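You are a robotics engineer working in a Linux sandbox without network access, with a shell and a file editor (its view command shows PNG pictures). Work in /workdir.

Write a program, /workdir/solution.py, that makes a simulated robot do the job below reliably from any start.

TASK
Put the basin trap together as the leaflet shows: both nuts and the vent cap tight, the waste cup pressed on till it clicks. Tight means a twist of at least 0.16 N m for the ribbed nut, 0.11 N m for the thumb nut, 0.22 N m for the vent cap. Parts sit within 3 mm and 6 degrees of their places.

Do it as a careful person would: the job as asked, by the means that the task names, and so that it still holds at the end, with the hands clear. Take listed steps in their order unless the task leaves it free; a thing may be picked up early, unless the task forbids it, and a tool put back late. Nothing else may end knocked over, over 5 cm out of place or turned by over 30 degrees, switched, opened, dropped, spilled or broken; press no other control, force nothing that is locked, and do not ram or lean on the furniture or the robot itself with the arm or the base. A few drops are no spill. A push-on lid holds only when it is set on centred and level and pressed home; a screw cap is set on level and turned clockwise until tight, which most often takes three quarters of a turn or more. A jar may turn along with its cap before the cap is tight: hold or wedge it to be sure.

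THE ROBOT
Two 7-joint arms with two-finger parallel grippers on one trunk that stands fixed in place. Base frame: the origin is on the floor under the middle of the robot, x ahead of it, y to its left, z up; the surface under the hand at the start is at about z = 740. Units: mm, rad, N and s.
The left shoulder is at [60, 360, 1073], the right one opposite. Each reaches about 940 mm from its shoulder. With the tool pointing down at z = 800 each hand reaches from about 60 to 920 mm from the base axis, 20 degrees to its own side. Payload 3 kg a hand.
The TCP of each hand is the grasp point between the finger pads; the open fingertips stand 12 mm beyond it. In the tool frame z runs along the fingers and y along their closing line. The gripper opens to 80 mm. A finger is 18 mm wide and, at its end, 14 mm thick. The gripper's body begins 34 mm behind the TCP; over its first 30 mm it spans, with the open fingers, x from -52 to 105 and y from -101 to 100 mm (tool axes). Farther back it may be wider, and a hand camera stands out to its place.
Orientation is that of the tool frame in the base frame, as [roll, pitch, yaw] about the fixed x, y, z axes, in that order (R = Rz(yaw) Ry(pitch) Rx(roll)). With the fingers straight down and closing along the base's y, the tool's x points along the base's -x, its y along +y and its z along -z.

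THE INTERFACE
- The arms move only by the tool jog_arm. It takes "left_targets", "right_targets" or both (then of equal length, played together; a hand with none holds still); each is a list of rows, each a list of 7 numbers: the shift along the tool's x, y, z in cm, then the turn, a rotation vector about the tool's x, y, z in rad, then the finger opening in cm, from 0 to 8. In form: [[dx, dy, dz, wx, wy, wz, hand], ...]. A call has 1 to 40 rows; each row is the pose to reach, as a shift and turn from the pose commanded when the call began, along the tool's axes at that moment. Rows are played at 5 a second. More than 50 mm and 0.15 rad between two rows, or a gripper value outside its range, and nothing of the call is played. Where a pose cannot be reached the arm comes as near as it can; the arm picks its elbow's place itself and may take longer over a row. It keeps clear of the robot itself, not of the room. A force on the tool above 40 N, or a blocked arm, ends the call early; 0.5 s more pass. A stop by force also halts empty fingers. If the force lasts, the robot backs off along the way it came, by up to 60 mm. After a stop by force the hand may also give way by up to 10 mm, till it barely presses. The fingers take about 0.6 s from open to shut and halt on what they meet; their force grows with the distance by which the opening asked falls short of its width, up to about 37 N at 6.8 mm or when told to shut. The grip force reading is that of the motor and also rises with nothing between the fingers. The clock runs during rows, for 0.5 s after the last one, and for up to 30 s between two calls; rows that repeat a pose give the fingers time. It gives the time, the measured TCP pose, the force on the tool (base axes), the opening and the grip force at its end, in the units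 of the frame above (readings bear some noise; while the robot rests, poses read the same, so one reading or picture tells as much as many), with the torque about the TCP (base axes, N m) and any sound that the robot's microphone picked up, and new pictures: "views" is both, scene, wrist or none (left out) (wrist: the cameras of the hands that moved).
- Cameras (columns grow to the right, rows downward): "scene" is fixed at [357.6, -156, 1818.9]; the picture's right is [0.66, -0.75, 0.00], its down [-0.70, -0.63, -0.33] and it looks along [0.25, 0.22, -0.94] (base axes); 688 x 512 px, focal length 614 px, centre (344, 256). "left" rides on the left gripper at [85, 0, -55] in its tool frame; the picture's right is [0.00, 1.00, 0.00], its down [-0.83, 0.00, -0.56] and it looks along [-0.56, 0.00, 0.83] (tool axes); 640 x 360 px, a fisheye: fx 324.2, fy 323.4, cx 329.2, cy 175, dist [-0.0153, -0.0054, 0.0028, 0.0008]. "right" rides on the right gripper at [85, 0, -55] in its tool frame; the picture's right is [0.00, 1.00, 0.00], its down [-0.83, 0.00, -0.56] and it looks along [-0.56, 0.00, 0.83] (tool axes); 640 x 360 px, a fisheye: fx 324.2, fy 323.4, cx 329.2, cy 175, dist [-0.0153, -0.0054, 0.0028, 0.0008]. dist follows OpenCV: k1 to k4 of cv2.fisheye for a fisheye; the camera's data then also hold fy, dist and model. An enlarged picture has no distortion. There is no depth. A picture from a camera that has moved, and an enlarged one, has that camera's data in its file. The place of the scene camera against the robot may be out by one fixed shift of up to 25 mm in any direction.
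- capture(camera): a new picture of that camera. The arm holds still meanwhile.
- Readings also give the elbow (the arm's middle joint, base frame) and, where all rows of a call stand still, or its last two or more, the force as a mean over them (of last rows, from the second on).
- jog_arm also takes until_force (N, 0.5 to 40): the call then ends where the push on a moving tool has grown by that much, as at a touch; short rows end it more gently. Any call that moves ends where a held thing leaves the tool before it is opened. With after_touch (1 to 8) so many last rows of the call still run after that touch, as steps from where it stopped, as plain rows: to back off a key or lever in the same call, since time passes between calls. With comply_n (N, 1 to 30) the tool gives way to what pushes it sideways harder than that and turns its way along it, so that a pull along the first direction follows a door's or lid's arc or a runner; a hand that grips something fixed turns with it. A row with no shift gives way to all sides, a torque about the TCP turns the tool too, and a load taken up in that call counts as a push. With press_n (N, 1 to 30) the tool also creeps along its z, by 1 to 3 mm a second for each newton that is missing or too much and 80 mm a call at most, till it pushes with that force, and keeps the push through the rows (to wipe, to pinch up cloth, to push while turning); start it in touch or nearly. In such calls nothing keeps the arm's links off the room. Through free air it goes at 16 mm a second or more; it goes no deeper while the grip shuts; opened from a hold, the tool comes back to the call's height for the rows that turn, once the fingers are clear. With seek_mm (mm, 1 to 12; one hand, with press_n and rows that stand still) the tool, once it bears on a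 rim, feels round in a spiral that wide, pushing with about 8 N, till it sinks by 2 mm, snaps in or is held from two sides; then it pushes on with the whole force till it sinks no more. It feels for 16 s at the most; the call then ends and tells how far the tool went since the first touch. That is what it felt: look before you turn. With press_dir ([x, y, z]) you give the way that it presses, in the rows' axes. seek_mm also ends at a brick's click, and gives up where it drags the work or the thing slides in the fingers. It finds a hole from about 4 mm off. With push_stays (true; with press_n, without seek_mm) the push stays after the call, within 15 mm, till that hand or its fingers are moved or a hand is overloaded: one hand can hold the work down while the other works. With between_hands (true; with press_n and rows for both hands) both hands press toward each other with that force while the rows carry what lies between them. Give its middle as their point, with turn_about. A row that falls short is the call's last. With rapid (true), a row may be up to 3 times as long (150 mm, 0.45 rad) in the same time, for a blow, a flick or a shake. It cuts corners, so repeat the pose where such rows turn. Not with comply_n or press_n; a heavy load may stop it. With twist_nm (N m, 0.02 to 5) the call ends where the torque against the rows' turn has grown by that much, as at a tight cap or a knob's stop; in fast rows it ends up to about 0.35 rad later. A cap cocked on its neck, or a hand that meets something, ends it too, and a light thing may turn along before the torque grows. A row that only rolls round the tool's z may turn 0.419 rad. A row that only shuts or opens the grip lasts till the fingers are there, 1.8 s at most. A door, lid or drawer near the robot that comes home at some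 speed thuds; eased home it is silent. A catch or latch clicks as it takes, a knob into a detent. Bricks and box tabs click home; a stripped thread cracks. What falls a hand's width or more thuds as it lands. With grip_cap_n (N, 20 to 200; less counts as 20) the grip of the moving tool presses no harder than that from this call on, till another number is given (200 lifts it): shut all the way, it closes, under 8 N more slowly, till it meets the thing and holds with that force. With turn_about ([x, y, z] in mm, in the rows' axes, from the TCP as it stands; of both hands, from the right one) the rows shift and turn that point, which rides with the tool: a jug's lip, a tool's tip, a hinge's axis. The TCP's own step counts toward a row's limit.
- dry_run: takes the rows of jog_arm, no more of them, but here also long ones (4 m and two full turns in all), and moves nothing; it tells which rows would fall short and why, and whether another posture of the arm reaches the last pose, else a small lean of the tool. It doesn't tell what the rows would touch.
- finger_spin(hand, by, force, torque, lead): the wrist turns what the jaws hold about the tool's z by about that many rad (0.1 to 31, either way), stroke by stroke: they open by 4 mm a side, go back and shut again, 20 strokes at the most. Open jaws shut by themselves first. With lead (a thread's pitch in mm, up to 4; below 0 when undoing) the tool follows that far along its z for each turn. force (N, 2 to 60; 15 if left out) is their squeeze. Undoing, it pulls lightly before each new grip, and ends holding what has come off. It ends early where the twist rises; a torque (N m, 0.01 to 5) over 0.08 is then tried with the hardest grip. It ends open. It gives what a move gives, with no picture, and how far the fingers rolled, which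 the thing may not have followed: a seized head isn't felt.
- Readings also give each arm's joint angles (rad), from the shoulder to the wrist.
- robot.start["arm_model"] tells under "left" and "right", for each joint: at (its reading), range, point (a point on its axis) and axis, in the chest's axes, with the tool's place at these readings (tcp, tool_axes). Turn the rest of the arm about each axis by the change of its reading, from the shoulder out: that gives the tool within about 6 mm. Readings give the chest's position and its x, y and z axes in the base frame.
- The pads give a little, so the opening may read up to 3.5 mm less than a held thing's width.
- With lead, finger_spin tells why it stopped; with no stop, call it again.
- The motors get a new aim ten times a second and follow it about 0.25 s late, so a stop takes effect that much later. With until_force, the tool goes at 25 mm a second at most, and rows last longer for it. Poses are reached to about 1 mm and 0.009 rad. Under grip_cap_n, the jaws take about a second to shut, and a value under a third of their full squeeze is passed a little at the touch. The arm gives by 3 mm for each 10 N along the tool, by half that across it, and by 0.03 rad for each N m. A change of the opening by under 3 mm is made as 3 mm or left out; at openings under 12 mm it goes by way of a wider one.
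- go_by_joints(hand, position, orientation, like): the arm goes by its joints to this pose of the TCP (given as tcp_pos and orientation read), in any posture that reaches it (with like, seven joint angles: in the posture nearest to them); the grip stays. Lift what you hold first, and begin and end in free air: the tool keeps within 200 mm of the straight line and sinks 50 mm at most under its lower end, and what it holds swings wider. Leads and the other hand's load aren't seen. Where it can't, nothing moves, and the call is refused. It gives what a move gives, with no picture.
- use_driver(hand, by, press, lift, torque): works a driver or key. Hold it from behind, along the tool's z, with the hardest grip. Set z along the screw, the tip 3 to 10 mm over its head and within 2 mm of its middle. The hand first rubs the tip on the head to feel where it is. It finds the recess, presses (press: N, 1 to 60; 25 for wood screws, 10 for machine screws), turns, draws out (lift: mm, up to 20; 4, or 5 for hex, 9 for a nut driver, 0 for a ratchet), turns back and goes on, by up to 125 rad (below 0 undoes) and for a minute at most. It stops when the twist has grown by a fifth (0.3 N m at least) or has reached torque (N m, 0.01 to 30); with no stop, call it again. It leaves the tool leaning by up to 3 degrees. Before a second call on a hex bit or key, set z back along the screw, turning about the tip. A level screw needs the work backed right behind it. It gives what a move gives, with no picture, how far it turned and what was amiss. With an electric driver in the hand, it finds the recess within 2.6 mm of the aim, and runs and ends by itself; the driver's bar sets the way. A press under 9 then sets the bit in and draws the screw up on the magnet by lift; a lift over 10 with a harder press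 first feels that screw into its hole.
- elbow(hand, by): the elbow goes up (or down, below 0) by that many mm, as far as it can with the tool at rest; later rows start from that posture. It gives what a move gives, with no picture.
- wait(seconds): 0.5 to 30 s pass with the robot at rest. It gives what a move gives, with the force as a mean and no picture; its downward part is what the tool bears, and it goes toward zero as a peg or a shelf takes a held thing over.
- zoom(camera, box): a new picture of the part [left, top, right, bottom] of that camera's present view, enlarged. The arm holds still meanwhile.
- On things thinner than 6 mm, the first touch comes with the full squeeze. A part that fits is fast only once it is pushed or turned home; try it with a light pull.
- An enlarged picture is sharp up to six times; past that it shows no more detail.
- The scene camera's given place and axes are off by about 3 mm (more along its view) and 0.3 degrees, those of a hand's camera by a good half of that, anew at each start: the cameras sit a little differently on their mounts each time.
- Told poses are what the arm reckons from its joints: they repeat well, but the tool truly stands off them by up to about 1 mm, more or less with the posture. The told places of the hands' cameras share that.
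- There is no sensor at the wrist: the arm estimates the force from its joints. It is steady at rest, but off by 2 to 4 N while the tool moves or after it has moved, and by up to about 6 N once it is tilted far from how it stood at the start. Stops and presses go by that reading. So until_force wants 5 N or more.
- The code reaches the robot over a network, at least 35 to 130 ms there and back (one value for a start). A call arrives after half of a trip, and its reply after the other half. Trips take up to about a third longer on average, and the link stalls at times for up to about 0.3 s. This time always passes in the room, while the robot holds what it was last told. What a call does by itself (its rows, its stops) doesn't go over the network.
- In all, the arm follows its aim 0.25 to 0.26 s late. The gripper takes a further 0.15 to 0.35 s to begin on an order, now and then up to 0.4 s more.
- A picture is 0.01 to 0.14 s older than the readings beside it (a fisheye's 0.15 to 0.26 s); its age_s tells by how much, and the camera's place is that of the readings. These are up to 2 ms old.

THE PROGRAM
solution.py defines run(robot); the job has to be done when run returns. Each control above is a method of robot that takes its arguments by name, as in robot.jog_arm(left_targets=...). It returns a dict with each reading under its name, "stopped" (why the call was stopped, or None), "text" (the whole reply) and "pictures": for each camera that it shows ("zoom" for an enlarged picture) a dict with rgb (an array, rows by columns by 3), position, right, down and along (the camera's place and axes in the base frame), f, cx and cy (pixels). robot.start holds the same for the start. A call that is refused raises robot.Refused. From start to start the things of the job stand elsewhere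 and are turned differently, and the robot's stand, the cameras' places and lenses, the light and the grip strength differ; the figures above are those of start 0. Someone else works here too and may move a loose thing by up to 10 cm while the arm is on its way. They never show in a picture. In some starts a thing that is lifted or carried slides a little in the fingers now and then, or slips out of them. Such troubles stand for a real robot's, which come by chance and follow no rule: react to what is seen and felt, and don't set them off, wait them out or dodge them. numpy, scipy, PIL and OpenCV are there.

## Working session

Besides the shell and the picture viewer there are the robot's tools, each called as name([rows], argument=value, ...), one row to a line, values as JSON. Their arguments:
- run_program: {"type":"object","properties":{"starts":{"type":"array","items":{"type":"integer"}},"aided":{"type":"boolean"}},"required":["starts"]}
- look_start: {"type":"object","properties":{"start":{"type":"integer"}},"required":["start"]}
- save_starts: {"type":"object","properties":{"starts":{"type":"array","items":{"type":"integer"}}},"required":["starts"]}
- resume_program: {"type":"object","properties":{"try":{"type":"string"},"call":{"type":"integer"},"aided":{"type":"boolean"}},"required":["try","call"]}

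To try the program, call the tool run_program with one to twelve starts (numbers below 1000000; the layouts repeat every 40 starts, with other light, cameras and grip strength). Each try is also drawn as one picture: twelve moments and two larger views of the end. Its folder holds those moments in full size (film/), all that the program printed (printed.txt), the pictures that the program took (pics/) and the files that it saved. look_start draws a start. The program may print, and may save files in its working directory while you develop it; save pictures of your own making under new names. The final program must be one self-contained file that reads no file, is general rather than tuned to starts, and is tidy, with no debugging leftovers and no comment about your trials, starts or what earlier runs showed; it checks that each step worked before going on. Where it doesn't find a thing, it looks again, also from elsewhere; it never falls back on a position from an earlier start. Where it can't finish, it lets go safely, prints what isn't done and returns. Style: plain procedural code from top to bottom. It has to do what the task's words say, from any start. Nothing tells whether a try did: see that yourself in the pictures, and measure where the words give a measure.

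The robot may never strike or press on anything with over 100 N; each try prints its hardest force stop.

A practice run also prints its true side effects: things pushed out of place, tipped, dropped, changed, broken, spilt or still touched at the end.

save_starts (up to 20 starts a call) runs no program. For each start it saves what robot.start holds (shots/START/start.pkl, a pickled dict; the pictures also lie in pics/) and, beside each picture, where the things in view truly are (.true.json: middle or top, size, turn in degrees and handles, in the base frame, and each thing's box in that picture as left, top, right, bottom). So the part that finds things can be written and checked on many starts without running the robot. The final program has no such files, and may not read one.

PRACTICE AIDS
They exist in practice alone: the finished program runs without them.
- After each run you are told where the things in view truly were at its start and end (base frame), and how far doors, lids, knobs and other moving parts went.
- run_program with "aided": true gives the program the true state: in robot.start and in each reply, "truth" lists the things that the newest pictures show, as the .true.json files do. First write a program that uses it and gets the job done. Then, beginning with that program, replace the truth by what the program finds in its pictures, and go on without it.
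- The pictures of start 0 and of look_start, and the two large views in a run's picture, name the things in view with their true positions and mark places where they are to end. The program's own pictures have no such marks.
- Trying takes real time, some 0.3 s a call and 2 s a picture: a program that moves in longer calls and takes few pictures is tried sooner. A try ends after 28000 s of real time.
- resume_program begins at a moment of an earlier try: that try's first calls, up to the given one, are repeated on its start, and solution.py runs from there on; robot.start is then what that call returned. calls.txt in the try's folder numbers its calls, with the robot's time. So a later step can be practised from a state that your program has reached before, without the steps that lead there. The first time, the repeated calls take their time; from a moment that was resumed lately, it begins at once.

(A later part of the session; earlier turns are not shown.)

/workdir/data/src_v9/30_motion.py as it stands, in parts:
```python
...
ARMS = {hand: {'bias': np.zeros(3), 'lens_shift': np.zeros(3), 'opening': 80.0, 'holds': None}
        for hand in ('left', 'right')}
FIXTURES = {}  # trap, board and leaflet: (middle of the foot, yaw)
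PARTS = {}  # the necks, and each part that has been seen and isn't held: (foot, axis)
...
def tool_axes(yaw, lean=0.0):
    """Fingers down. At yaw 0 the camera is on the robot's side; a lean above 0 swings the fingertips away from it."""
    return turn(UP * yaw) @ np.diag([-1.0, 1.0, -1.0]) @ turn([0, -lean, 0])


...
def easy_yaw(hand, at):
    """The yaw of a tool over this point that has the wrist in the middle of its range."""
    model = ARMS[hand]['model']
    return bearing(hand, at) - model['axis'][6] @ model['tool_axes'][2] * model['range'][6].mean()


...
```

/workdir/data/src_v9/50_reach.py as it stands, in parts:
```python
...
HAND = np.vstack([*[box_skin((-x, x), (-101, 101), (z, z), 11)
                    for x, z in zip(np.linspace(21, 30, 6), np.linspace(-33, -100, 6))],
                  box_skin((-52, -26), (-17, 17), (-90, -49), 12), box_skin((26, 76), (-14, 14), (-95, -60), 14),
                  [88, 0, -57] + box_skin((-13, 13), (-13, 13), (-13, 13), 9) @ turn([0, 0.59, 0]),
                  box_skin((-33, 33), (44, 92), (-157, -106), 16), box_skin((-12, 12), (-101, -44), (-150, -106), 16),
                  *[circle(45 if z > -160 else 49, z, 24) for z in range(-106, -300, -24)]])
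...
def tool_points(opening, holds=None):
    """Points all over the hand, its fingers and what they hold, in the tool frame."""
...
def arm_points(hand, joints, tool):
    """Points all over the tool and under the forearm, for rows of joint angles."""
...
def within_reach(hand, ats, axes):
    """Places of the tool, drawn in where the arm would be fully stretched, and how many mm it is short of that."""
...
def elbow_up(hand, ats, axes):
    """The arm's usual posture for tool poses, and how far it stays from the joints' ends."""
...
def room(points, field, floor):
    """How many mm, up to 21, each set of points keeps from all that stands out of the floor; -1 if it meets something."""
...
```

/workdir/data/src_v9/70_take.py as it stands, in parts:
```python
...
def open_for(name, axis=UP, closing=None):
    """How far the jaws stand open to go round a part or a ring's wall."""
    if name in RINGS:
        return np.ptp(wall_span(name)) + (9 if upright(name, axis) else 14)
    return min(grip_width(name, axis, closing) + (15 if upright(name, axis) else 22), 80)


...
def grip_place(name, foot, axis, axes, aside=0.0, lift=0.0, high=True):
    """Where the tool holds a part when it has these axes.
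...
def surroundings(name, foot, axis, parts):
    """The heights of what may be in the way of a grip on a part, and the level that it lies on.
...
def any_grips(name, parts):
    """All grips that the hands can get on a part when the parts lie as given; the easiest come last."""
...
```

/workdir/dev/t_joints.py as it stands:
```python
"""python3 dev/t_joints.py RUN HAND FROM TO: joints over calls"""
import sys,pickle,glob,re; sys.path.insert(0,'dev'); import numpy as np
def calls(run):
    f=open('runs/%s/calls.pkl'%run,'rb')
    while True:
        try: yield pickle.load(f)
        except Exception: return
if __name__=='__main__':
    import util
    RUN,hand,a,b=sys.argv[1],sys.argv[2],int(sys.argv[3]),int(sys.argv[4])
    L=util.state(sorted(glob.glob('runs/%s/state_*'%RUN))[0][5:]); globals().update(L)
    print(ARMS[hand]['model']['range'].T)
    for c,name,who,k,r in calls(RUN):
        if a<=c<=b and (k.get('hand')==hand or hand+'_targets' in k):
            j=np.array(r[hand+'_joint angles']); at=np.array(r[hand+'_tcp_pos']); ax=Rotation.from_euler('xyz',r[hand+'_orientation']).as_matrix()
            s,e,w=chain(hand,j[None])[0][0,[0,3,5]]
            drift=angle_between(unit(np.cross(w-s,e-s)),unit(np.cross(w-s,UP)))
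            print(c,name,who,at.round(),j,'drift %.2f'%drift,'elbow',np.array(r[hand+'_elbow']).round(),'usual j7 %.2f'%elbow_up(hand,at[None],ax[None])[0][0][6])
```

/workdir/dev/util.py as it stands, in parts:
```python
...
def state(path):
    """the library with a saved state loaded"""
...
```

```bash
cd /workdir; cat > dev/t_spin.py <<'E'
import sys,glob,pickle; sys.path.insert(0,'dev'); import numpy as np
from t_joints import calls
import collections
rows=collections.defaultdict(list)
for d in sorted(glob.glob('runs/0[4-6]*')):
    run=d[5:]
    try:
        prev={}
        for c,name,who,k,r in calls(run):
            if name=='finger_spin':
                h=k['hand']; j=r[h+'_joint angles']
                key=(k['by'],k['torque'],'lead' in k)
                rows[key].append((run,c,h,prev.get(h,[0]*7)[6],j[6],j[2],r.get('fingers rolled'),r.get('strokes'),r['stopped'],r[h+'_width']))
            for h in('left','right'):
                if h+'_joint angles' in r: prev[h]=r[h+'_joint angles']
    except FileNotFoundError: pass
for key,v in rows.items():
    a=np.array([x[4]-x[3] for x in v]); print(key,len(v),'dj7 pct',np.percentile(a,[0,1,10,50,90,99,100]).round(2))
    print('   stopped',collections.Counter(str(x[8])[:50] for x in v))
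    for x in sorted(v,key=lambda x:-x[4])[:6]: print('     ',x)
E
python3 dev/t_spin.py
```

```text
(3, 0.3, True) 75 dj7 pct [-2.77 -2.77 -2.75 -0.84 -0.8   0.86  0.88]
   stopped Counter({'None': 75})
      ('043_start124', 141, 'right', -0.66, 0.183, 0.126, 3.002, 3, None, 65.2)
      ('047_start284', 155, 'right', -0.661, 0.183, 0.138, 3.002, 3, None, 65.1)
      ('053_start414', 328, 'right', -0.66, 0.176, 0.138, 3.002, 3, None, 65.1)
      ('066_start684', 109, 'right', -0.709, 0.148, 0.033, 3.002, 3, None, 65.1)
      ('053_start417', 192, 'right', -0.827, 0.054, -0.136, 3.002, 3, None, 65.3)
      ('043_start132', 118, 'left', -0.593, -1.431, 0.539, 3.002, 3, None, 65.3)
(20, 0.3, False) 102 dj7 pct [-2.98 -2.93 -2.76 -0.3   2.63  3.1   3.4 ]
   stopped Counter({'the twist at the wrist rose to the torque asked fo': 75, 'None': 19, 'the arm has no room for the strokes': 8})
      ('066_start684', 117, 'right', -0.7, 2.091, -1.342, 6.981, 8, None, 65.1)
      ('066_start684', 118, 'right', 2.091, 2.091, -1.342, 0.035, 5, 'the arm has no room for the strokes', 51.0)
      ('066_start684', 119, 'right', 2.091, 2.091, -1.344, 0.035, 5, 'the arm has no room for the strokes', 51.0)
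      ('066_start684', 120, 'right', 2.091, 2.091, -1.344, 0.035, 5, 'the arm has no room for the strokes', 51.0)
      ('066_start684', 121, 'right', 2.091, 2.091, -1.344, 0.035, 5, 'the arm has no room for the strokes', 51.0)
      ('066_start684', 122, 'right', 2.091, 2.091, -1.344, 0.035, 5, 'the arm has no room for the strokes', 51.0)
(3, 0.36, True) 68 dj7 pct [-2.8  -2.79 -0.89  0.85  1.51  2.89  2.91]
   stopped Counter({'None': 67, 'the force on the tool passed its limit at 44 N (th': 1})
      ('042_start123', 218, 'right', -0.792, 2.08, -0.419, 3.002, 2, None, 68.5)
      ('050_start323', 216, 'right', -0.833, 2.077, -0.421, 3.002, 2, None, 68.2)
      ('047_start283', 230, 'right', -0.796, 2.075, -0.459, 3.002, 2, None, 68.0)
      ('066_start229', 230, 'right', -0.81, 2.075, -0.456, 3.002, 2, None, 67.6)
      ('047_start297', 195, 'right', -0.805, 2.072, -0.421, 3.002, 2, None, 68.4)
      ('066_start221', 211, 'right', -0.815, 2.072, -0.422, 3.002, 2, None, 67.9)
(20, 0.36, True) 79 dj7 pct [-3.19 -2.96 -1.11 -0.49  1.19  2.81  2.92]
   stopped Counter({'the twist at the wrist rose to the torque asked fo': 68, 'None': 9, 'the force on the tool passed its limit at 41 N (th': 1, 'the force on the tool passed its limit at 42 N (th': 1})
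      ('042_start123', 226, 'right', -0.84, 2.079, -0.808, 15.708, 6, None, 67.6)
      ('066_start223', 233, 'right', -0.712, 2.065, -0.26, 15.533, 6, None, 67.8)
      ('058_start570', 337, 'right', -0.75, 1.684, 0.155, 18.151, 7, None, 68.0)
      ('058_start569', 224, 'right', -0.698, 1.67, 0.035, 15.01, 6, None, 67.9)
      ('047_start293', 225, 'right', -0.737, 0.789, -0.037, 17.767, 8, 'the twist at the wrist rose to the torque asked for', 68.0)
      ('066_start223', 234, 'right', 2.065, 0.086, 0.108, 0.855, 2, 'the twist at the wrist rose to the torque asked for', 68.5)
(20, 0.2, True) 198 dj7 pct [-3.47 -3.23 -3.04  0.    2.51  2.58  2.76]
   stopped Counter({'None': 135, 'the twist at the wrist rose to the torque asked fo': 63})
      ('047_start289', 309, 'right', -0.757, 1.85, 0.033, 18.326, 7, None, 37.7)
      ('066_start221', 309, 'right', 1.834, 1.85, -0.075, 15.708, 6, None, 37.8)
      ('042_start137', 288, 'right', 1.836, 1.845, -0.016, 15.708, 6, None, 37.7)
      ('047_start281', 301, 'right', -0.7, 1.845, 0.005, 18.326, 7, None, 38.1)
      ('047_start297', 296, 'right', -0.675, 1.845, -0.012, 18.326, 7, None, 37.6)
      ('066_start226', 346, 'right', -0.702, 1.843, 0.0, 18.326, 7, None, 38.1)
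```

```bash
cd /workdir; grep -n "" runs/066_start222/log.txt | sed -n 45,100p | cut -c1-250; ls runs/066_start222/ | head -80 | tr '\n' ' '; cat src/10_shapes.py | sed -n 1,110p
```

```text
45:[72 t193] !! TROUBLE in make_handy no hand gets at the blue washer
46:[72 t193] == search washer
47:[79 t218] raise_elbow<park elbow l [ 348.4  427.9 1121.2] w 79.9 F [ 1.1  0.5 -0.5] {'by': 200} ['left hand out of reach, approached as far as the arm can: row 1']
48:[80 t219] go_by_joints<park go_by_joints l [ 350.1  430.5 1123. ] w 79.9 F [ 1.   1.4 -0.8]  
49:[82 t224]   -> pipe[595, 46, 740]0.82 washer[720, 50, 752]0.72 nut[519, 373, 740]0.69 ring[772, 374, 757]0.84 seat[646, 159, 740]0.93 float[465, -72, 740]0.91 cap[618, -431, 740]0.91 cup[643, 295, 740]0.87 gasket[846, 230, 757]0.72 strainer[808, 3
50:[85 t241]   FIT 19 examine washer [717.49  47.67 751.25] d(tool) [-1.4  0.4  0.7] tilt [0.1 0.2] up 0 share 0.98 sup 84 col 0.92  true [717.0, 47.0, 756.0] tilt 0
51:[85 t241]   FIT 20 examine washer [717.47  47.65 751.22] d(tool) [-1.4  0.4  0.8] tilt [0.2 0.2] up 0 share 0.98 sup 84 col 0.92  true [717.0, 47.0, 756.0] tilt 0
52:[85 t241]   FIT 21 examine washer [719.64  50.53 754.68] d(tool) [2.7 1.2 6.7] tilt [7.5 0.2] up 7 share 0.57 sup -19 col 0.67  true [717.0, 47.0, 756.0] tilt 0
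53:[85 t241]   FIT 22 examine washer [717.49  47.66 751.25] d(tool) [-1.8 -0.1 10.2] tilt [0.1 0.2] up 0 share 0.98 sup 84 col 0.92  true [717.0, 47.0, 756.0] tilt 0
54:[85 t241]   FIT 23 examine washer [717.9   48.79 761.64] d(tool) [-2.7  3.2  6.8] tilt [-3.6  7.9] up 171 share 0.60 sup -12 col 0.79  true [717.0, 47.0, 756.0] tilt 0
55:[85 t241]   FIT 24 examine washer [717.89  48.93 761.09] d(tool) [-0.1  3.2  7.5] tilt [0.4 1.7] up 178 share 0.76 sup 34 col 0.83  true [717.0, 47.0, 756.0] tilt 0
56:[85 t241]   FIT 25 examine washer [717.47  47.65 751.22] d(tool) [-0. -0.  0.] tilt [0.2 0.2] up 0 share 0.98 sup 84 col 0.92  true [717.0, 47.0, 756.0] tilt 0
57:[85 t241]   FIT 26 examine washer [716.18  45.95 752.14] d(tool) [ 1.4 -0.   1.3] tilt [50.6 -0.3] up 62 share 0.72 sup 4 col 0.87  true [717.0, 47.0, 756.0] tilt 0
58:[85 t241]   -> (array([717.49,  47.67, 752.  ]), array([0., 0., 1.]))
59:[85 t241] == bring washer
60:[85 t241]   -> False
61:[85 t241] !! TROUBLE in make_handy no hand gets at the blue washer
62:[85 t241] == mount pipe
63:[88 t257]   FIT 27 aim_at pipe [593.11  44.3  739.05] d(tool) [-1.1 -1.5  1. ] tilt [-0.1 -0.2] up 0 share 0.99 sup 98 col 0.92  true [593.0, 44.0, 782.0] tilt 0
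64:[89 t259] take<mount  l [592.6  44.8 843.5] w 45.9 F [-0.8  1.4  0.1]  
65:[90 t261] take<mount  l [592.9  44.6 814.4] w 45.9 F [-0.6  1.3  0. ] {'until_force': 8} 
66:[91 t263] take<mount  l [593.   45.  814.6] w 31.3 F [-0.3  1.2 -1.1]  
67:[92 t264] take<mount  l [592.9  44.5 839. ] w 31.3 F [ 0.4  0.1 -2.4]  
68:[95 t268]   FIT 28 check_load pipe [691.03  16.46 904.08] d(tool) [0.  0.5 0.9] tilt [-0.2 -0.1] up 0 share 0.93 sup 60 col 0.96  true [691.0, 16.0, 948.0] tilt 1
69:[96 t268]   FIT 29 set_on inlet [690.51  16.06 865.18] d(tool) [ 0.  -0.2 -0.2] tilt [-0.  -0.4] up 0 share 0.86 sup 29  
70:[97 t271] set_on<mount  l [690.3  15.5 943.2] w 31.3 F [ 0.2 -0.7  0.3]  
71:[98 t273] set_on<mount  l [690.5  15.3 909.5] w 31.3 F [0.6 3.1 3.1] {'until_force': 6} 
72:[99 t275] let_go<set_on  l [690.4  15.4 909. ] w 44.3 F [ 0.5  1.4 -1. ]  
73:[100 t277] let_go<set_on  l [690.3  15.1 944.2] w 44.3 F [ 0.2  1.6 -2.3]  
74:[100 t277] == in_place pipe
75:[103 t280]   FIT 30 in_place pipe [690.46  15.96 834.09] d(tool) [-0.  -0.3  0.4] tilt [-0.1 -0.4] up 0 share 0.88 sup 48 col 0.96  true [690.0, 15.0, 877.0] tilt 0
76:[103 t280]   FIT 31 in_place pipe [690.62  15.82 834.11] d(tool) [-0.2 -0.2  0.4] tilt [ 0.  -0.5] up 0 share 0.88 sup 48 col 0.96  true [690.0, 15.0, 877.0] tilt 0
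77:[103 t280]   -> True
78:[103 t280] == mount washer
79:[103 t280] == search washer
80:[106 t284]   FIT 32 examine washer [690.4   16.99 859.13] d(tool) [ 1.  -0.1  5.9] tilt [0.1 0.3] up 0 share 0.59 sup 11 col 0.01  true [717.0, 47.0, 756.0] tilt 0
81:[106 t284]   FIT 33 examine washer [693.21  10.56 857.19] d(tool) [-6.   0.8  7.8] tilt [27.9 -6.5] up 30 share 0.67 sup 5 col 0.05  true [717.0, 47.0, 756.0] tilt 0
82:[106 t284]   FIT 34 examine washer [689.1   19.15 864.76] d(tool) [ 3.4 -0.7  8.2] tilt [0.1 0.3] up 0 share 0.61 sup 3 col 0.01  true [717.0, 47.0, 756.0] tilt 0
83:[106 t284]   FIT 35 examine washer [690.91  14.32 866.38] d(tool) [-1.7 -0.4  6.6] tilt [19.6  1.9] up 20 share 0.62 sup -2 col 0.01  true [717.0, 47.0, 756.0] tilt 0
84:[106 t284]   FIT 36 examine washer [688.92  19.95 870.61] d(tool) [ 4.2 -0.7 10.4] tilt [0.1 0.3] up 0 share 0.49 sup -12 col 0.01  true [717.0, 47.0, 756.0] tilt 0
85:[106 t284]   FIT 37 examine washer [690.38  17.21 874.19] d(tool) [ 1.2 -0.   6.8] tilt [22.  -3.6] up 23 share 0.52 sup -7 col 0.01  true [717.0, 47.0, 756.0] tilt 0
86:[106 t284]   FIT 38 examine washer [688.76  20.05 877.18] d(tool) [ 4.3 -0.8 11.8] tilt [0.1 0.3] up 0 share 0.41 sup -24 col 0.01  true [717.0, 47.0, 756.0] tilt 0
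87:[106 t284]   FIT 39 examine washer [689.71  19.86 881.01] d(tool) [3.9 0.1 8. ] tilt [21.6 -1.9] up 22 share 0.51 sup -8 col 0.01  true [717.0, 47.0, 756.0] tilt 0
88:[106 t284]   FIT 40 examine washer [690.58  15.13 889.13] d(tool) [-0.9 -0.4  7.9] tilt [0.1 0.3] up 0 share 0.54 sup -17 col 0.19  true [717.0, 47.0, 756.0] tilt 0
89:[106 t284]   FIT 41 examine washer [689.5    9.86 897.17] d(tool) [-5.6 -3.  -0.2] tilt [20.6 -6.1] up 22 share 0.33 sup -38 col 0.17  true [717.0, 47.0, 756.0] tilt 0
90:[106 t284]   FIT 42 examine washer [689.27  17.99 894.93] d(tool) [ 2.2 -0.9 10.1] tilt [0.1 0.3] up 0 share 0.40 sup -35 col 0.17  true [717.0, 47.0, 756.0] tilt 0
91:[106 t284]   FIT 43 examine washer [690.19  14.6  900.39] d(tool) [-1.3 -1.   4.6] tilt [ 16.5 -17.2] up 25 share 0.42 sup -36 col 0.25  true [717.0, 47.0, 756.0] tilt 0
92:[106 t284]   FIT 44 examine washer [683.38  20.3  913.45] d(tool) [ 6.2 -5.8 -0.5] tilt [0.1 0.3] up 0 share 0.41 sup -43 col 0.04  true [717.0, 47.0, 756.0] tilt 0
93:[106 t284]   FIT 45 examine washer [689.78  16.26 904.2 ] d(tool) [ 0.4 -0.9  8.8] tilt [  4.5 -20.7] up 22 share 0.45 sup -38 col 0.10  true [717.0, 47.0, 756.0] tilt 0
94:[106 t284]   FIT 46 examine washer [683.63  20.48 916.  ] d(tool) [ 6.3 -5.5  5. ] tilt [0.1 0.3] up 0 share 0.34 sup -61 col 0.04  true [717.0, 47.0, 756.0] tilt 0
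95:[106 t284]   FIT 47 examine washer [685.14  15.7  912.82] d(tool) [ 1.2 -5.5  8.1] tilt [-14.6  12.2] up 19 share 0.35 sup -57 col 0.01  true [717.0, 47.0, 756.0] tilt 0
96:[106 t284]   FIT 48 examine washer [689.    16.83 918.52] d(tool) [ 1.2 -1.5 10.5] tilt [0.1 0.3] up 0 share 0.32 sup -71 col 0.01  true [717.0, 47.0, 756.0] tilt 0
97:[106 t284]   FIT 49 examine washer [681.62  22.94 924.  ] d(tool) [ 9.2 -6.8  5. ] tilt [-19.5  14.3] up 25 share 0.36 sup -54 col 0.02  true [717.0, 47.0, 756.0] tilt 0
98:[106 t284]   FIT 50 examine washer [687.05  15.21 903.87] d(tool) [ 0.5 -4.8  8.6] tilt [ 9.  40.7] up 46 share 0.43 sup -39 col 0.23  true [717.0, 47.0, 756.0] tilt 0
99:[106 t284]   FIT 51 examine washer [686.03  15.41 904.81] d(tool) [ 0.2 -5.6  7.7] tilt [28.  32.9] up 49 share 0.46 sup -37 col 0.18  true [717.0, 47.0, 756.0] tilt 0
100:[106 t284]   FIT 52 examine washer [686.58  16.17 905.64] d(tool) [ 0.3 -4.3  6.8] tilt [30.6 30.7] up 49 share 0.53 sup -22 col 0.14  true [717.0, 47.0, 756.0] tilt 0
calls.pkl calls.txt film film.png fit_001_inlet.jpg fit_001_inlet.pkl fit_002_inlet.jpg fit_002_inlet.pkl fit_003_inlet.jpg fit_003_inlet.pkl fit_004_vent.jpg fit_004_vent.pkl fit_005_vent.jpg fit_005_vent.pkl fit_006_vent.jpg fit_006_vent.pkl fit_007_inlet.jpg fit_007_inlet.pkl fit_008_vent.jpg fit_008_vent.pkl fit_009_inlet.jpg fit_009_inlet.pkl fit_010_washer.jpg fit_010_washer.pkl fit_011_washer.jpg fit_011_washer.pkl fit_012_washer.jpg fit_012_washer.pkl fit_013_washer.jpg fit_013_washer.pkl fit_014_washer.jpg fit_014_washer.pkl fit_015_washer.jpg fit_015_washer.pkl fit_016_washer.jpg fit_016_washer.pkl fit_017_washer.jpg fit_017_washer.pkl fit_018_washer.jpg fit_018_washer.pkl fit_019_washer.jpg fit_019_washer.pkl fit_020_washer.jpg fit_020_washer.pkl fit_021_washer.jpg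 fit_021_washer.pkl fit_022_washer.jpg fit_022_washer.pkl fit_023_washer.jpg fit_023_washer.pkl fit_024_washer.jpg fit_024_washer.pkl fit_025_washer.jpg fit_025_washer.pkl fit_026_washer.jpg fit_026_washer.pkl fit_027_pipe.jpg fit_027_pipe.pkl fit_028_pipe.jpg fit_028_pipe.pkl fit_029_inlet.jpg fit_029_inlet.pkl fit_030_pipe.jpg fit_030_pipe.pkl fit_031_pipe.jpg fit_031_pipe.pkl fit_032_washer.jpg fit_032_washer.pkl fit_033_washer.jpg fit_033_washer.pkl fit_034_washer.jpg fit_034_washer.pkl fit_035_washer.jpg fit_035_washer.pkl fit_036_washer.jpg fit_036_washer.pkl fit_037_washer.jpg fit_037_washer.pkl fit_038_washer.jpg fit_038_washer.pkl """Puts the basin trap together as the leaflet shows. Units: mm, rad, N."""
from collections import namedtuple

import cv2
import numpy as np
from scipy.optimize import least_squares, linear_sum_assignment
from scipy.spatial.transform import Rotation

UP = np.array([0.0, 0.0, 1.0])
TABLE = 740.0
CHANCE = np.random.default_rng(0)


# ---------------------------------------------------------------- the parts

def ring_profile(inner, outer, height, inner_bevel, outer_bevel):
    a, b = inner_bevel, outer_bevel
    return [(inner + a, 0), (outer - b, 0), (outer, b), (outer, height - b), (outer - b, height),
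            (inner + a, height), (inner, height - a), (inner, a)]


# Every part is round. Its half section is a list of (radius, height over its foot).
# The two necks of the trap body count their heights from their rims.
PROFILE = {
    'pipe': [(13.35, 0), (15, 0), (15.95, 1), (15.95, 56.1), (16, 56.1), (16, 62), (15.95, 62), (15.95, 84),
             (15, 85), (13.35, 85)],
    'washer': ring_profile(16.5, 20.65, 8, 1.0, 0.8),
    'nut': [(22.7, 0), (25.9, 0), (25.9, 23.8), (24.7, 25), (16.75, 25), (16.75, 22.5), (21.4, 22.5), (21.4, 1.3)],
    'ring': ring_profile(18.55, 23.4, 5, 1.3, 1.3),
    'seat': [(0, 0), (10.8, 0), (12, 1.2), (12, 14.3), (15.95, 14.3), (15.95, 22), (14.95, 23), (9.65, 23), (8.45, 21.8),
             (8.45, 3), (0, 3)],
    'float': [(0, 0), (7.1, 0), (8, 0.9), (8, 15), (7.1, 15.9), (6, 15.9), (6, 31.8), (5.15, 32.7), (0, 32.7)],
    'cap': [(19.65, 0), (22.75, 0), (22.75, 39.5), (21.5, 40.8), (0, 40.8), (0, 38), (18.4, 38), (18.4, 1.25)],
    'cup': [(16.5, 0), (20.4, 0), (20.4, 35.8), (28.3, 35.8), (28.3, 39.2), (20.4, 39.2), (20.4, 43.3), (19.4, 44.3),
            (17.35, 44.3), (17.35, 26), (4.5, 26), (4.5, 42.7), (3, 42.7), (3, 66.5), (2, 67.5), (0, 67.5), (0, 22),
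            (16.5, 22)],
    'gasket': ring_profile(20.9, 28.3, 6, 1.0, 0.4),
    'strainer': [(3.6, 0), (28.3, 0), (28.3, 2), (27.3, 3), (8, 3), (8, 11), (3.6, 11)],
    'thumb': [(4.35, 0), (11.85, 0), (12.35, 0.6), (12.35, 11), (11.35, 12), (3.7, 12), (3.35, 11.65), (3.35, 1)],
    'cover': [(15, 0), (16.4, 0), (17.15, 0.8), (17.15, 11.6), (26.9, 11.6), (26.9, 16.25), (18, 18.8), (9, 20.4), (0, 21),
              (0, 11.6), (13.5, 11.6), (13.5, 1.5)],
    'inlet': [(16.4, -40), (20.85, -40), (20.85, -1), (19.85, 0), (17.9, 0), (16.4, -1.5)],
    'vent': [(12.5, -45), (20.85, -45), (20.85, -22), (23.35, -22), (23.35, -18), (17.95, -18), (17.95, -1.2),
             (16.75, 0), (13.7, 0), (12.5, -1.2)],
}
RADIUS = {name: max(r for r, z in section) for name, section in PROFILE.items()}
BORE = {name: min(r for r, z in section) for name, section in PROFILE.items()}
HEIGHT = {name: max(z for r, z in section) for name, section in PROFILE.items()}
RINGS = ('washer', 'ring', 'gasket')
TITLE = {'pipe': 'inlet pipe', 'washer': 'blue washer', 'nut': 'ribbed nut', 'ring': 'red ring', 'seat': 'valve seat',
         'float': 'valve float', 'cap': 'vent cap', 'cup': 'waste cup', 'gasket': 'black gasket', 'strainer': 'strainer',
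         'thumb': 'thumb nut', 'cover': 'drain cover', 'inlet': 'inlet neck', 'vent': 'vent neck'}

# The leaflet's steps in their order. Each gives the part's neck and what it is aimed at, then three heights of its
# foot over the neck's rim: where it is clear of everything, where the hand brings it, and where it ends.
Step = namedtuple('Step', 'neck guide clear set_on home')
STEPS = {
    'pipe': Step('inlet', 'inlet', 0, -30.5, -30.5),
    'washer': Step('inlet', 'pipe', 54.5, 52.5, 0),
    'nut': Step('inlet', 'pipe', 54.5, -4.5, -13.5),
    'ring': Step('vent', 'vent', 0, -1.2, -18),
    'seat': Step('vent', 'vent', 0, -14.3, -14.3),
    'float': Step('vent', 'seat', 8.7, -11.5, -11),
    'cap': Step('vent', 'seat', 22.5, -2.4, -12),
    'cup': Step('inlet', 'pipe', 54.5, 36.4, 35.1),
    'gasket': Step('inlet', 'cup', 102.6, 78, 74.3),
    'strainer': Step('inlet', 'cup', 102.6, 80.4, 80.4),
    'thumb': Step('inlet', 'cup', 102.6, 96.7, 91.8),
    'cover': Step('inlet', 'thumb', 104, 92, 92),
}
# The height of the fingertips over a part's foot and the opening that the jaws then read. Rings are held by their wall.
GRIP = {'pipe': (62, 31.2), 'washer': (1.6, 5), 'nut': (17, 50.7), 'ring': (1.4, 5.5), 'seat': (15.5, 31.2),
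        'float': (22, 10.6), 'cap': (22, 45.5), 'cup': (28, 55.6), 'gasket': (1.4, 7.8), 'strainer': (4, 14.8),
        'thumb': (2.2, 23.6), 'cover': (5, 52.4)}
# A part that has fallen over is gripped where it is widest, so far over its foot.
WAIST = {'pipe': 60, 'nut': 15, 'seat': 18, 'float': 14, 'cap': 22, 'cup': 37.5, 'strainer': 3, 'thumb': 9, 'cover': 13.5}
# The twist to which the threads are turned (N m), well over what counts as tight, and their pitch.
THREADS = {'nut': (0.3, 3), 'cap': (0.36, 3), 'thumb': (0.2, 1)}
# A ring is tipped by so much as it goes on, so that its far side hooks over first.
HOOK = {'washer': 0.11, 'ring': 0.11, 'gasket': 0.0}
# The jaws open so far to let go of a ring.
RELEASE = {'washer': 18, 'ring': 17, 'gasket': 13}
FINGERTIP = 12.3
PALM = 34.0


def steps_before(name):
    return list(STEPS)[:list(STEPS).index(name)]


# ---------------------------------------------------------------- geometry

def unit(v):
    return v / np.maximum(np.linalg.norm(v, axis=-1, keepdims=True), 1e-9)


def turn(vector):
    return Rotation.from_rotvec(vector).as_matrix()


def angle_between(a, b):
    return float(np.arccos(np.clip(a @ b, -1, 1)))


def swing(a, b):
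    """The shortest turn that takes the direction a to b."""
    normal = np.cross(a, b)
    if np.linalg.norm(normal) < 1e-6:
        normal = np.cross(a, [0.6, 0.8, 0.0])
    return turn(unit(normal) * angle_between(a, b))
```

```bash
cd /workdir; sed -n 1,46p runs/066_start222/log.txt | cut -c1-330; ls runs/066_start222/pics | head -40 | tr '\n' ' '
```

```text
[0 t0] == survey 
[20 t50]   -> pipe[594, 46, 740]0.71 washer[882, 160, 757]0.68 nut[519, 371, 740]0.60 ring[772, 374, 757]0.73 seat[647, 159, 740]0.73 float[465, -73, 740]0.71 cap[617, -435, 740]0.82 cup[643, 295, 740]0.74 gasket[847, 230, 757]0.57 strainer[808, 306, 757]0.75 thumb[518, -235, 740]0.76 cover[567, -81, 740]0.69
[20 t50]   -> {'trap': ([690.0, -28.0], 0.0), 'board': ([825.0, 263.0], 0.45), 'leaflet': ([981.0, -178.0], 0.31)}
[20 t50] == calibrate left
[23 t70]   FIT 1 calibrate inlet [689.57  14.94 867.06] d(tool) [ 1.2 -1.7 -2.1] tilt [-0.2  0.1] up 0 share 0.93 sup 51  
[25 t76] raise_elbow<travel elbow l [689.6  17.4 920. ] w 79.9 F [ 0.5  0.2 -0.8] {'by': 200} ['left hand out of reach, approached as far as the arm can: row 1']
[26 t76]   FIT 2 calibrate inlet [689.89  15.98 867.2 ] d(tool) [-1.  -0.4 -2.2] tilt [-0.1 -0.3] up 0 share 0.92 sup 49  
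[28 t82] raise_elbow<travel elbow l [689.9  16.7 920.1] w 79.9 F [-0.7  0.1 -1.6] {'by': 200} ['left hand out of reach, approached as far as the arm can: row 1']
[29 t82]   FIT 3 calibrate inlet [691.59  16.01 867.62] d(tool) [ 1.4  1.2 -2.6] tilt [ 0.2 -0. ] up 0 share 0.95 sup 50  
[29 t82]   -> [-0.97  0.3   2.29]
[29 t82] == calibrate right
[35 t97]   FIT 4 calibrate vent [687.59 -75.3  883.53] d(tool) [-1.8  2.8  1.5] tilt [ 0.1 -0.1] up 0 share 0.99 sup 49  
[37 t102]   FIT 5 calibrate vent [689.2  -73.75 883.66] d(tool) [1.  0.5 1.3] tilt [-0.   0.2] up 0 share 0.98 sup 48  
[39 t108] raise_elbow<travel elbow r [690.3 -72.7 940.4] w 79.9 F [ 0.1  0.  -0.2] {'by': 200} ['right hand out of reach, approached as far as the arm can: row 1']
[40 t108]   FIT 6 calibrate vent [690.77 -75.38 883.68] d(tool) [-1.8 -1.7  1.3] tilt [ 0. -0.] up 0 share 0.97 sup 43  
[40 t108]   -> [ 1.45 -0.51 -1.38]
[43 t117] raise_elbow<park elbow r [ 350.6 -429.4 1124.3] w 79.9 F [ 0.8  0.1 -0.4] {'by': 200} ['right hand out of reach, approached as far as the arm can: row 1']
[45 t124]   FIT 7 measure_necks inlet [690.71  16.07 864.75] d(tool) [-1.1  0.4  0.3] tilt [ 0. -0.] up 0 share 0.93 sup 44  
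[48 t129] raise_elbow<travel elbow l [689.8 -72.5 928.9] w 79.9 F [-0.5  1.8 -1.4] {'by': 200} ['left hand out of reach, approached as far as the arm can: row 1']
[49 t129]   FIT 8 measure_necks vent [690.76 -74.13 885.15] d(tool) [-1.2  0.5 -0.2] tilt [-0.  -0.3] up 0 share 0.98 sup 42  
[53 t144]   FIT 9 measure_necks inlet [689.22  14.69 864.55] d(tool) [1.7 1.1 0.5] tilt [ 0.2 -0. ] up 0 share 0.95 sup 52  
[53 t144] == bring washer
[57 t164]   FIT 10 aim_at washer [879.26 157.75 756.25] d(tool) [ 1.5 -3.3  0.2] tilt [-22.3   0.2] up 0 share 1.00 sup 87 col 0.87  true [879.0, 157.0, 761.0] tilt 0
[58 t166] take<bring  l [868.  143.3 786.6] w 14.6 F [ 0.4  1.7 -0.3]  
[59 t168] take<bring  l [867.7 143.8 771.7] w 14.6 F [-0.1  1.7 -0.9] {'until_force': 5} ['TOUCH']
[60 t169] take<bring  l [867.7 143.8 772.8] w 14.6 F [-0.2  2.2 -1.7]  
[61 t171] take<bring  l [867.8 143.7 774. ] w 4.1 F [ 0.4  2.3 -0.2]  
[62 t173] take<bring  l [867.9 143.8 797.7] w 3.8 F [ 0.4  3.5 -1.7]  
[63 t174] travel<put_down  l [774.2 109.3 858.4] w 0.0 F [ 0.5  1.8 -1.2]  ['stopped in row 5 (left hand): the held thing left the tool; the commanded pose is now the measured one']
[63 t174] !! TROUBLE in bring the blue washer slipped out of the fingers
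[63 t174] !! TROUBLE in make_handy the blue washer slipped out of the fingers
[63 t174] == search washer
[70 t185]   -> pipe[594, 45, 740]0.79 washer[720, 49, 752]0.77 nut[518, 373, 740]0.62 ring[772, 374, 757]0.91 seat[647, 158, 740]0.92 float[466, -72, 740]0.91 cap[620, -429, 740]0.83 cup[642, 295, 740]0.89 gasket[846, 230, 757]0.75 strainer[807, 306, 757]0.90 thumb[520, -235, 740]0.88 cover[568, -81, 740]0.94
[72 t193]   FIT 11 examine washer [717.41  47.41 751.34] d(tool) [-2.6 -1.6  0.7] tilt [0.  0.1] up 0 share 1.00 sup 87 col 0.88  true [717.0, 47.0, 756.0] tilt 0
[72 t193]   FIT 12 examine washer [717.4   47.4  751.32] d(tool) [-2.6 -1.6  0.7] tilt [0.  0.1] up 0 share 1.00 sup 87 col 0.88  true [717.0, 47.0, 756.0] tilt 0
[72 t193]   FIT 13 examine washer [718.43  48.06 753.84] d(tool) [-0.9  1.   7.7] tilt [ 2.  -6.5] up 7 share 0.56 sup -22 col 0.77  true [717.0, 47.0, 756.0] tilt 0
[72 t193]   FIT 14 examine washer [717.99  48.96 753.59] d(tool) [-1.3 -0.1  7.9] tilt [-0.7 -1.4] up 2 share 0.75 sup 31 col 0.83  true [717.0, 47.0, 756.0] tilt 0
[72 t193]   FIT 15 examine washer [717.63  48.83 761.38] d(tool) [-2.7  3.1  7.1] tilt [0.7 1.7] up 178 share 0.76 sup 33 col 0.81  true [717.0, 47.0, 756.0] tilt 0
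[72 t193]   FIT 16 examine washer [717.82  49.14 761.7 ] d(tool) [-1.4  3.5  6.8] tilt [0.3 1.9] up 178 share 0.73 sup 28 col 0.81  true [717.0, 47.0, 756.0] tilt 0
[72 t193]   FIT 17 examine washer [717.4   47.4  751.32] d(tool) [-0. -0.  0.] tilt [0.  0.1] up 0 share 1.00 sup 87 col 0.89  true [717.0, 47.0, 756.0] tilt 0
[72 t193]   FIT 18 examine washer [716.57  45.8  752.78] d(tool) [1.7 0.  0.8] tilt [51.1  1. ] up 63 share 0.71 sup 6 col 0.84  true [717.0, 47.0, 756.0] tilt 0
[72 t193]   -> (array([717.41,  47.41, 752.  ]), array([0., 0., 1.]))
[72 t193] == bring washer
[72 t193]   -> False
[72 t193] !! TROUBLE in make_handy no hand gets at the blue washer
[72 t193] == search washer
000_left.json 000_left.png 000_right.json 000_right.png 000_scene.json 000_scene.png 004_left.json 004_left.png 006_left.json 006_left.png 010_right.json 010_right.png 013_right.json 013_right.png 017_left.json 017_left.png 020_left.json 020_left.png 024_right.json 024_right.png 027_right.json 027_right.png 032_zoom.json 032_zoom.png 036_zoom.json 036_zoom.png 040_zoom.json 040_zoom.png 048_zoom.json 048_zoom.png 051_zoom.json 051_zoom.png 055_zoom.json 055_zoom.png 062_zoom.json 062_zoom.png 066_zoom.json 066_zoom.png 072_zoom.json 072_zoom.png 
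```

View /workdir/runs/066_start222/fit_019_washer.jpg

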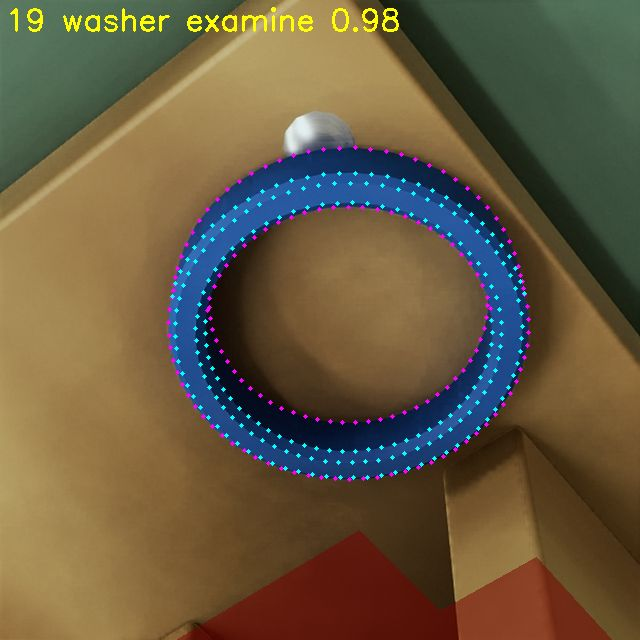

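```bash
cd /workdir; sed -n 110,200p src/10_shapes.py; grep -n "BLOCKS" -A12 src/40_survey.py | head -60; cat dev/t_c106.py; cat dev/util.py
```

```text
    return turn(unit(normal) * angle_between(a, b))


def circle(radius, height, count):
    a = (np.arange(count) + 0.5) * 2 * np.pi / count
    return np.c_[radius * np.cos(a), radius * np.sin(a), np.full(count, float(height))]


def hull_points(name, foot, axis, above=-99):
    """Points on the rims of a part that stands with its foot and axis as given."""
    local = np.vstack([circle(r, max(z, above), 20) for r, z in PROFILE[name]])
    return foot + local @ swing(UP, axis).T


def skin(name):
    """Circles on a part's surface, about a millimetre apart."""
    section = np.array(PROFILE[name], float)
    return np.array([circle(*(a + (b - a) * s), 20) for a, b in zip(section, np.roll(section, -1, 0))
                     for s in np.arange(0, 1, 1 / np.ceil(np.linalg.norm(b - a)))])


SKIN = {name: skin(name) for name in PROFILE}


def resting_tilts(name):
    """For each degree of tilt, the tilt (rad) at which a part comes to rest when it is let go so on the table."""
    rims, tilts = SKIN[name][:, 0], np.radians(np.arange(181))
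    radii = np.hypot(rims[:, 0], rims[:, 1])
    moments = cv2.moments(np.float32(PROFILE[name]))
    middle = moments['m11'] / moments['m10']
    height = (np.outer(np.sin(tilts), radii) + np.outer(np.cos(tilts), middle - rims[:, 2])).max(1)
    lower = np.array([max(k - 3, 0) + height[max(k - 3, 0):k + 4].argmin() for k in range(181)])
    for _ in range(7):
        lower = lower[lower]
    return tilts[lower]


RESTS = {name: resting_tilts(name) for name in STEPS}


def tilt_of(axis):
    return angle_between(axis, UP)


def upright(name, axis):
    """Tells whether a part stands straight enough to be gripped in the usual way."""
    return tilt_of(axis) < (0.15 if name in RINGS else 0.45)


def on_its_side(axis):
    return np.hypot(*axis[:2]) > 0.15


def level(axis):
    return abs(axis[2]) > np.cos(0.04)


def leaning(tilt, towards):
    """The axis of a part that is tilted so far in this direction."""
    return np.array([np.sin(tilt) * np.cos(towards), np.sin(tilt) * np.sin(towards), np.cos(tilt)])


def middle_of(name, foot, axis):
    return foot + axis * HEIGHT[name] / 2


def project(picture, points):
    """The pixels at which a picture shows points of the base frame."""
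    d = (points - picture['position']) @ np.array([picture['right'], picture['down'], picture['along']]).T
    x, y, z = d[..., 0], d[..., 1], d[..., 2]
    if picture.get('model') == 'fisheye':
        r = np.maximum(np.hypot(x, y), 1e-6)
        t = np.arctan2(r, z)
        scale = t * np.polyval([*picture['dist'][::-1], 1], t * t) / r
    else:
        scale = 1 / np.maximum(z, 1e-3)
    return np.stack([picture['cx'] - 0.5 + picture['f'] * x * scale,
                     picture['cy'] - 0.5 + picture.get('fy', picture['f']) * y * scale], -1)


def paint_hull(mask, picture, points):
    if ((points - picture['position']) @ picture['along']).min() > 1 or picture.get('model') == 'fisheye':
        pixels = np.clip(project(picture, points), -5000, 5000).round().astype(np.int32)
        cv2.fillConvexPoly(mask, cv2.convexHull(pixels), 1)


30:BLOCKS = {
31-    'trap': [((-50, 50), (-110, 110), (0, 12)), ((-33, 33), (-51, 51), (0, 59)), ((-20, 20), (25, 66), (0, 122)),
32-             ((-22, 22), (-132, -45), (76, 128)), ((-20, 20), (-66, -25), (0, 145))],
33-    'board': [((-30, 30), (-145, 145), (0, 8)), ((-8, 8), (-145, 145), (0, 17))],
34-    'leaflet': [((-96 + 0.5 * z, 97), (-210, 210), (z, z + 5)) for z in range(0, 265, 5)],
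35-}
36-CELL = 3.0
37-GRID = np.stack(np.meshgrid(np.arange(240, 1200, CELL), np.arange(-760, 860, CELL), indexing='ij'), -1)
38-BARE = np.zeros(GRID.shape[:2], bool)  # where the table top has been seen
39-
40-
41-def placed(name, points):
42-    """Points of a fixture's own frame in the base frame."""
--
51:        x, y, z = BLOCKS[name][0]
52-        if (np.abs((point - middle) @ turn(UP * yaw))[:2] < [x[1], y[1]]).all():
53-            return TABLE + top
54-    return TABLE
55-
56-
57-def laid(name, place, axis):
58-    """The foot of a part with this axis that lies on the ground with its middle over a place."""
59-    foot = place - axis * HEIGHT[name] / 2
60-    return foot + UP * (ground(place) - hull_points(name, foot, axis)[:, 2].min())
61-
62-
63-def tint_of(rgb):
--
146:    for name, blocks in (('trap', BLOCKS['trap'][1:]), ('leaflet', BLOCKS['leaflet'])):
147-        for x, y, (low, high) in blocks:
148-            cuts = np.linspace(*y, 7)
149-            for piece in zip(cuts, cuts[1:]) if high > above else ():
150-                paint_hull(view['hidden'], view, placed(name, box_corners(x, piece, (max(low, above), high))))
151-    view['levels'] = {}
152-
153-
154-def outline_fit(views, name, foot, axis):
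155-    """Shifts a part over the table to where its outline best bounds its colour in all views. Gives the foot and the fit."""
156-    rings = foot + SKIN[name] @ swing(UP, axis).T
157-    middle = middle_of(name, foot, axis)
158-    shifts = np.array([(x, y, 0) for x in range(-14, 15) for y in range(-14, 15)], float)
import sys; sys.path.insert(0,'dev')
import util,numpy as np
L=util.state('065_start106/state_108.pkl'); globals().update(L)
PARTS['cup']=np.array([676.52, 278.74, 787.86]),unit(np.array([-0.52,-0.51,-0.69]))
print(list(PARTS), list(STEPS))
print('as is',len(any_grips('cup',PARTS)), way_to_shove('cup',PARTS) is not None)
for n in ('washer','ring','nut','seat','float','cap'): PARTS.pop(n,0)
G=any_grips('cup',PARTS); print('rings gone',len(G),[round(g.ease,1) for g in G[-5:]], way_to_shove('cup',PARTS) is not None)
# sweep of places along the board's far and near side
m,yaw=FIXTURES['board']; print(m,yaw, BLOCKS['board'])
import itertools
bad=0;n=0
for side in (1,-1):
  for az in range(0,360,30):
    axis=leaning(np.radians(133),np.radians(az)); pts=hull_points('cup',np.zeros(3),axis); foot=np.array([0,0,TABLE-pts[:,2].min()])
    low=pts[pts[:,2]+foot[2]<TABLE+9]; R=turn(UP*yaw); loc=low@R
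    y=side*24-(loc[:,1].min() if side>0 else loc[:,1].max())
    f=np.r_[(m+R@[-60,y,0])[:2],foot[2]]; P=dict(PARTS,cup=(f,axis))
    g=any_grips('cup',P); s=None if g else way_to_shove('cup',P) is not None
    print(side,az,f.round(),len(g),s)
import json, numpy as np, glob, os
from PIL import Image
def load(path):
    path=path.replace('.png','').replace('.json','')
    d=json.load(open(path+'.json'))
    d={k:(np.array(v) if isinstance(v,list) else v) for k,v in d.items()}
    d['rgb']=np.array(Image.open(path+'.png').convert('RGB'))
    return d
def montage(ims,out,cols,size=None):
    import cv2
    if size: ims=[cv2.resize(i,(size,int(i.shape[0]*size/i.shape[1])),interpolation=cv2.INTER_AREA) for i in ims]
    h=max(i.shape[0] for i in ims); w=max(i.shape[1] for i in ims)
    S=np.zeros((h*((len(ims)+cols-1)//cols),w*min(cols,len(ims)),3),np.uint8)
    for k,i in enumerate(ims): S[(k//cols)*h:(k//cols)*h+i.shape[0],(k%cols)*w:(k%cols)*w+i.shape[1]]=i if i.ndim==3 else i[...,None]
    Image.fromarray(S).save(out)
def lib(upto='99'):
    ns={}
    for f in sorted(glob.glob('/workdir/src/*.py')):
        if os.path.basename(f)[:2]<=upto: exec(compile(open(f).read(),f,'exec'),ns)
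    return ns
def sdata(i):
    import pickle, cv2
    d=pickle.load(open('/workdir/data/survey_%d.pkl'%i,'rb'))
    for p in d['pics']: p['rgb']=cv2.imdecode(p['rgb'],1)
    return d
NAMES={'inlet pipe':'pipe','blue washer':'washer','red ring':'ring','valve seat':'seat','valve float':'float','black gasket':'gasket','strainer':'strainer','drain cover':'cover','ribbed nut':'nut','vent cap':'cap','waste cup':'cup','thumb nut':'thumb','ribbed board':'board','leaflet':'leaflet'}
def state(path):
    """the library with a saved state loaded"""
    import pickle, types
    L=lib(); s=pickle.load(open(glob.glob('/workdir/runs/'+path)[0],'rb'))
    for h in L['ARMS']: L['ARMS'][h].update(s['ARMS'][h])
    for k in ('FIXTURES','PARTS','LAST_SEEN'): L[k].update(s[k])
    L['MOUNTED'].extend(s['MOUNTED']); B=L['BARE']; B[:]=np.unpackbits(s['BARE'])[:B.size].reshape(B.shape)>0
    np.set_printoptions(suppress=True,precision=2,linewidth=200)
    return L
```

```bash
cd /workdir; cat > dev/t_222.py <<'E'
import sys; sys.path.insert(0,'dev')
import util,numpy as np
L=util.state('066_start222/state_85.pkl'); globals().update(L)
name='washer'; foot,axis=PARTS[name]; print(foot,axis,FIXTURES)
print(len(any_grips(name,PARTS)))
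field,floor=surroundings(name,foot,axis,PARTS); print('floor',floor)
tool=tool_points(open_for(name)+4)
for hand in ARMS:
  for lean in (-1.0,-0.8,-0.6,-0.4,-0.2,0,0.2,0.4,0.6,0.8,1.0):
    yaws=easy_yaw(hand,foot)+np.linspace(-2.5,2.5,31)
    frames=np.array([tool_axes(y,lean) for y in yaws]); ats=np.array([grip_place(name,foot,axis,a) for a in frames])
    j,lee=elbow_up(hand,ats,frames); spare=within_reach(hand,ats,frames)[1]
    pts=arm_points(hand,j,tool); kept=room(pts,field,floor); kt=room(pts[:,:len(tool)],field,floor); kf=room(pts[:,len(HAND):len(tool)],field,floor)
    print(hand,'%4.1f'%lean,''.join('F' if kf[k]<3 else 'T' if kt[k]<3 else 'A' if kept[k]<3 else 'R' if spare[k]<=4 else 'J' if lee[k]<=0.03 else '+' for k in range(31)), ''.join('0' if kt[k]==0 else '.' for k in range(31)))
E
python3 dev/t_222.py
```

```text
[717.49  47.67 752.  ] [0. 0. 1.] {'trap': (array([690.74, -29.03, 740.  ]), np.float64(0.0004820008098182845)), 'board': (array([825., 263., 740.]), np.float64(0.4537856055185257)), 'leaflet': (array([ 981., -178.,  740.]), np.float64(0.3141592653589793))}
0
floor 752.0
left -1.0 FFFFFFFFFFFFFTTTFTTTTTTTTTTFFFF ...............................
left -0.8 FFFFFFFFFFFFFFTTTTTTTTTTTTFFFFF ..........................0....
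left -0.6 FFFFFFFFFFFFFFFFFTTTTTTFFFFFFFF ...............................
left -0.4 FFFFFFFFFFFFFFFFFFFFFFFFFFFFFFF ...............................
left -0.2 FFFFFFFFFFFFFFFFFFFFFFFFFFFFFFF ...............................
left  0.0 FFFFFFFFFFFFFFFFFFFFFFFFFFFFFFF ...............................
left  0.2 FFFFFFFFFFFFFFFFFFFFFFFFFFFFFFF ...............................
left  0.4 FFFFFFFFFFFFFFFFFFFFFFFFFFFFFFF ...............................
left  0.6 FFFFFFFFFFFFFFFFFFFFFFFFFFFFFFF ...............................
left  0.8 FFFFFFFFFFFFFFFFFFFFFFFFFFFFFFF ...............................
left  1.0 TFFFFFFFFFFFFFFFFFTFFFFFFFFFFFF ...............................
right -1.0 FFFFFFFTTFFFFFFTFFFFFFFFFFFFFFF ...............................
right -0.8 FFFFFFFFFTFFTTTFFFFFFFFFFFFFFFF ...............................
right -0.6 FFFFFFFFFFFFFFFFFFFFFFFFFFFFFFF ...............................
right -0.4 FFFFFFFFFFFFFFFFFFFFFFFFFFFFFFF ...............................
right -0.2 FFFFFFFFFFFFFFFFFFFFFFFFFFFFFFF ...............................
right  0.0 FFFFFFFFFFFFFFFFFFFFFFFFFFFFFFF ...............................
right  0.2 FFFFFFFFFFFFFFFFFFFFFFFFFFFFFFF ...............................
right  0.4 FFFFFFFFFFFFFFFFFFFFFFFFFFFFFFF ...............................
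right  0.6 FFFFFFFFFFFFFFFFFFFFFFFFFFFFFFF ...............................
right  0.8 FFFFFFFFFFFFFFFFFFFFFFFFFTTFFFF ...............................
right  1.0 FFTFFFFFFFFFFFFFFFFFFFFFTFFFFFF ...............................
```

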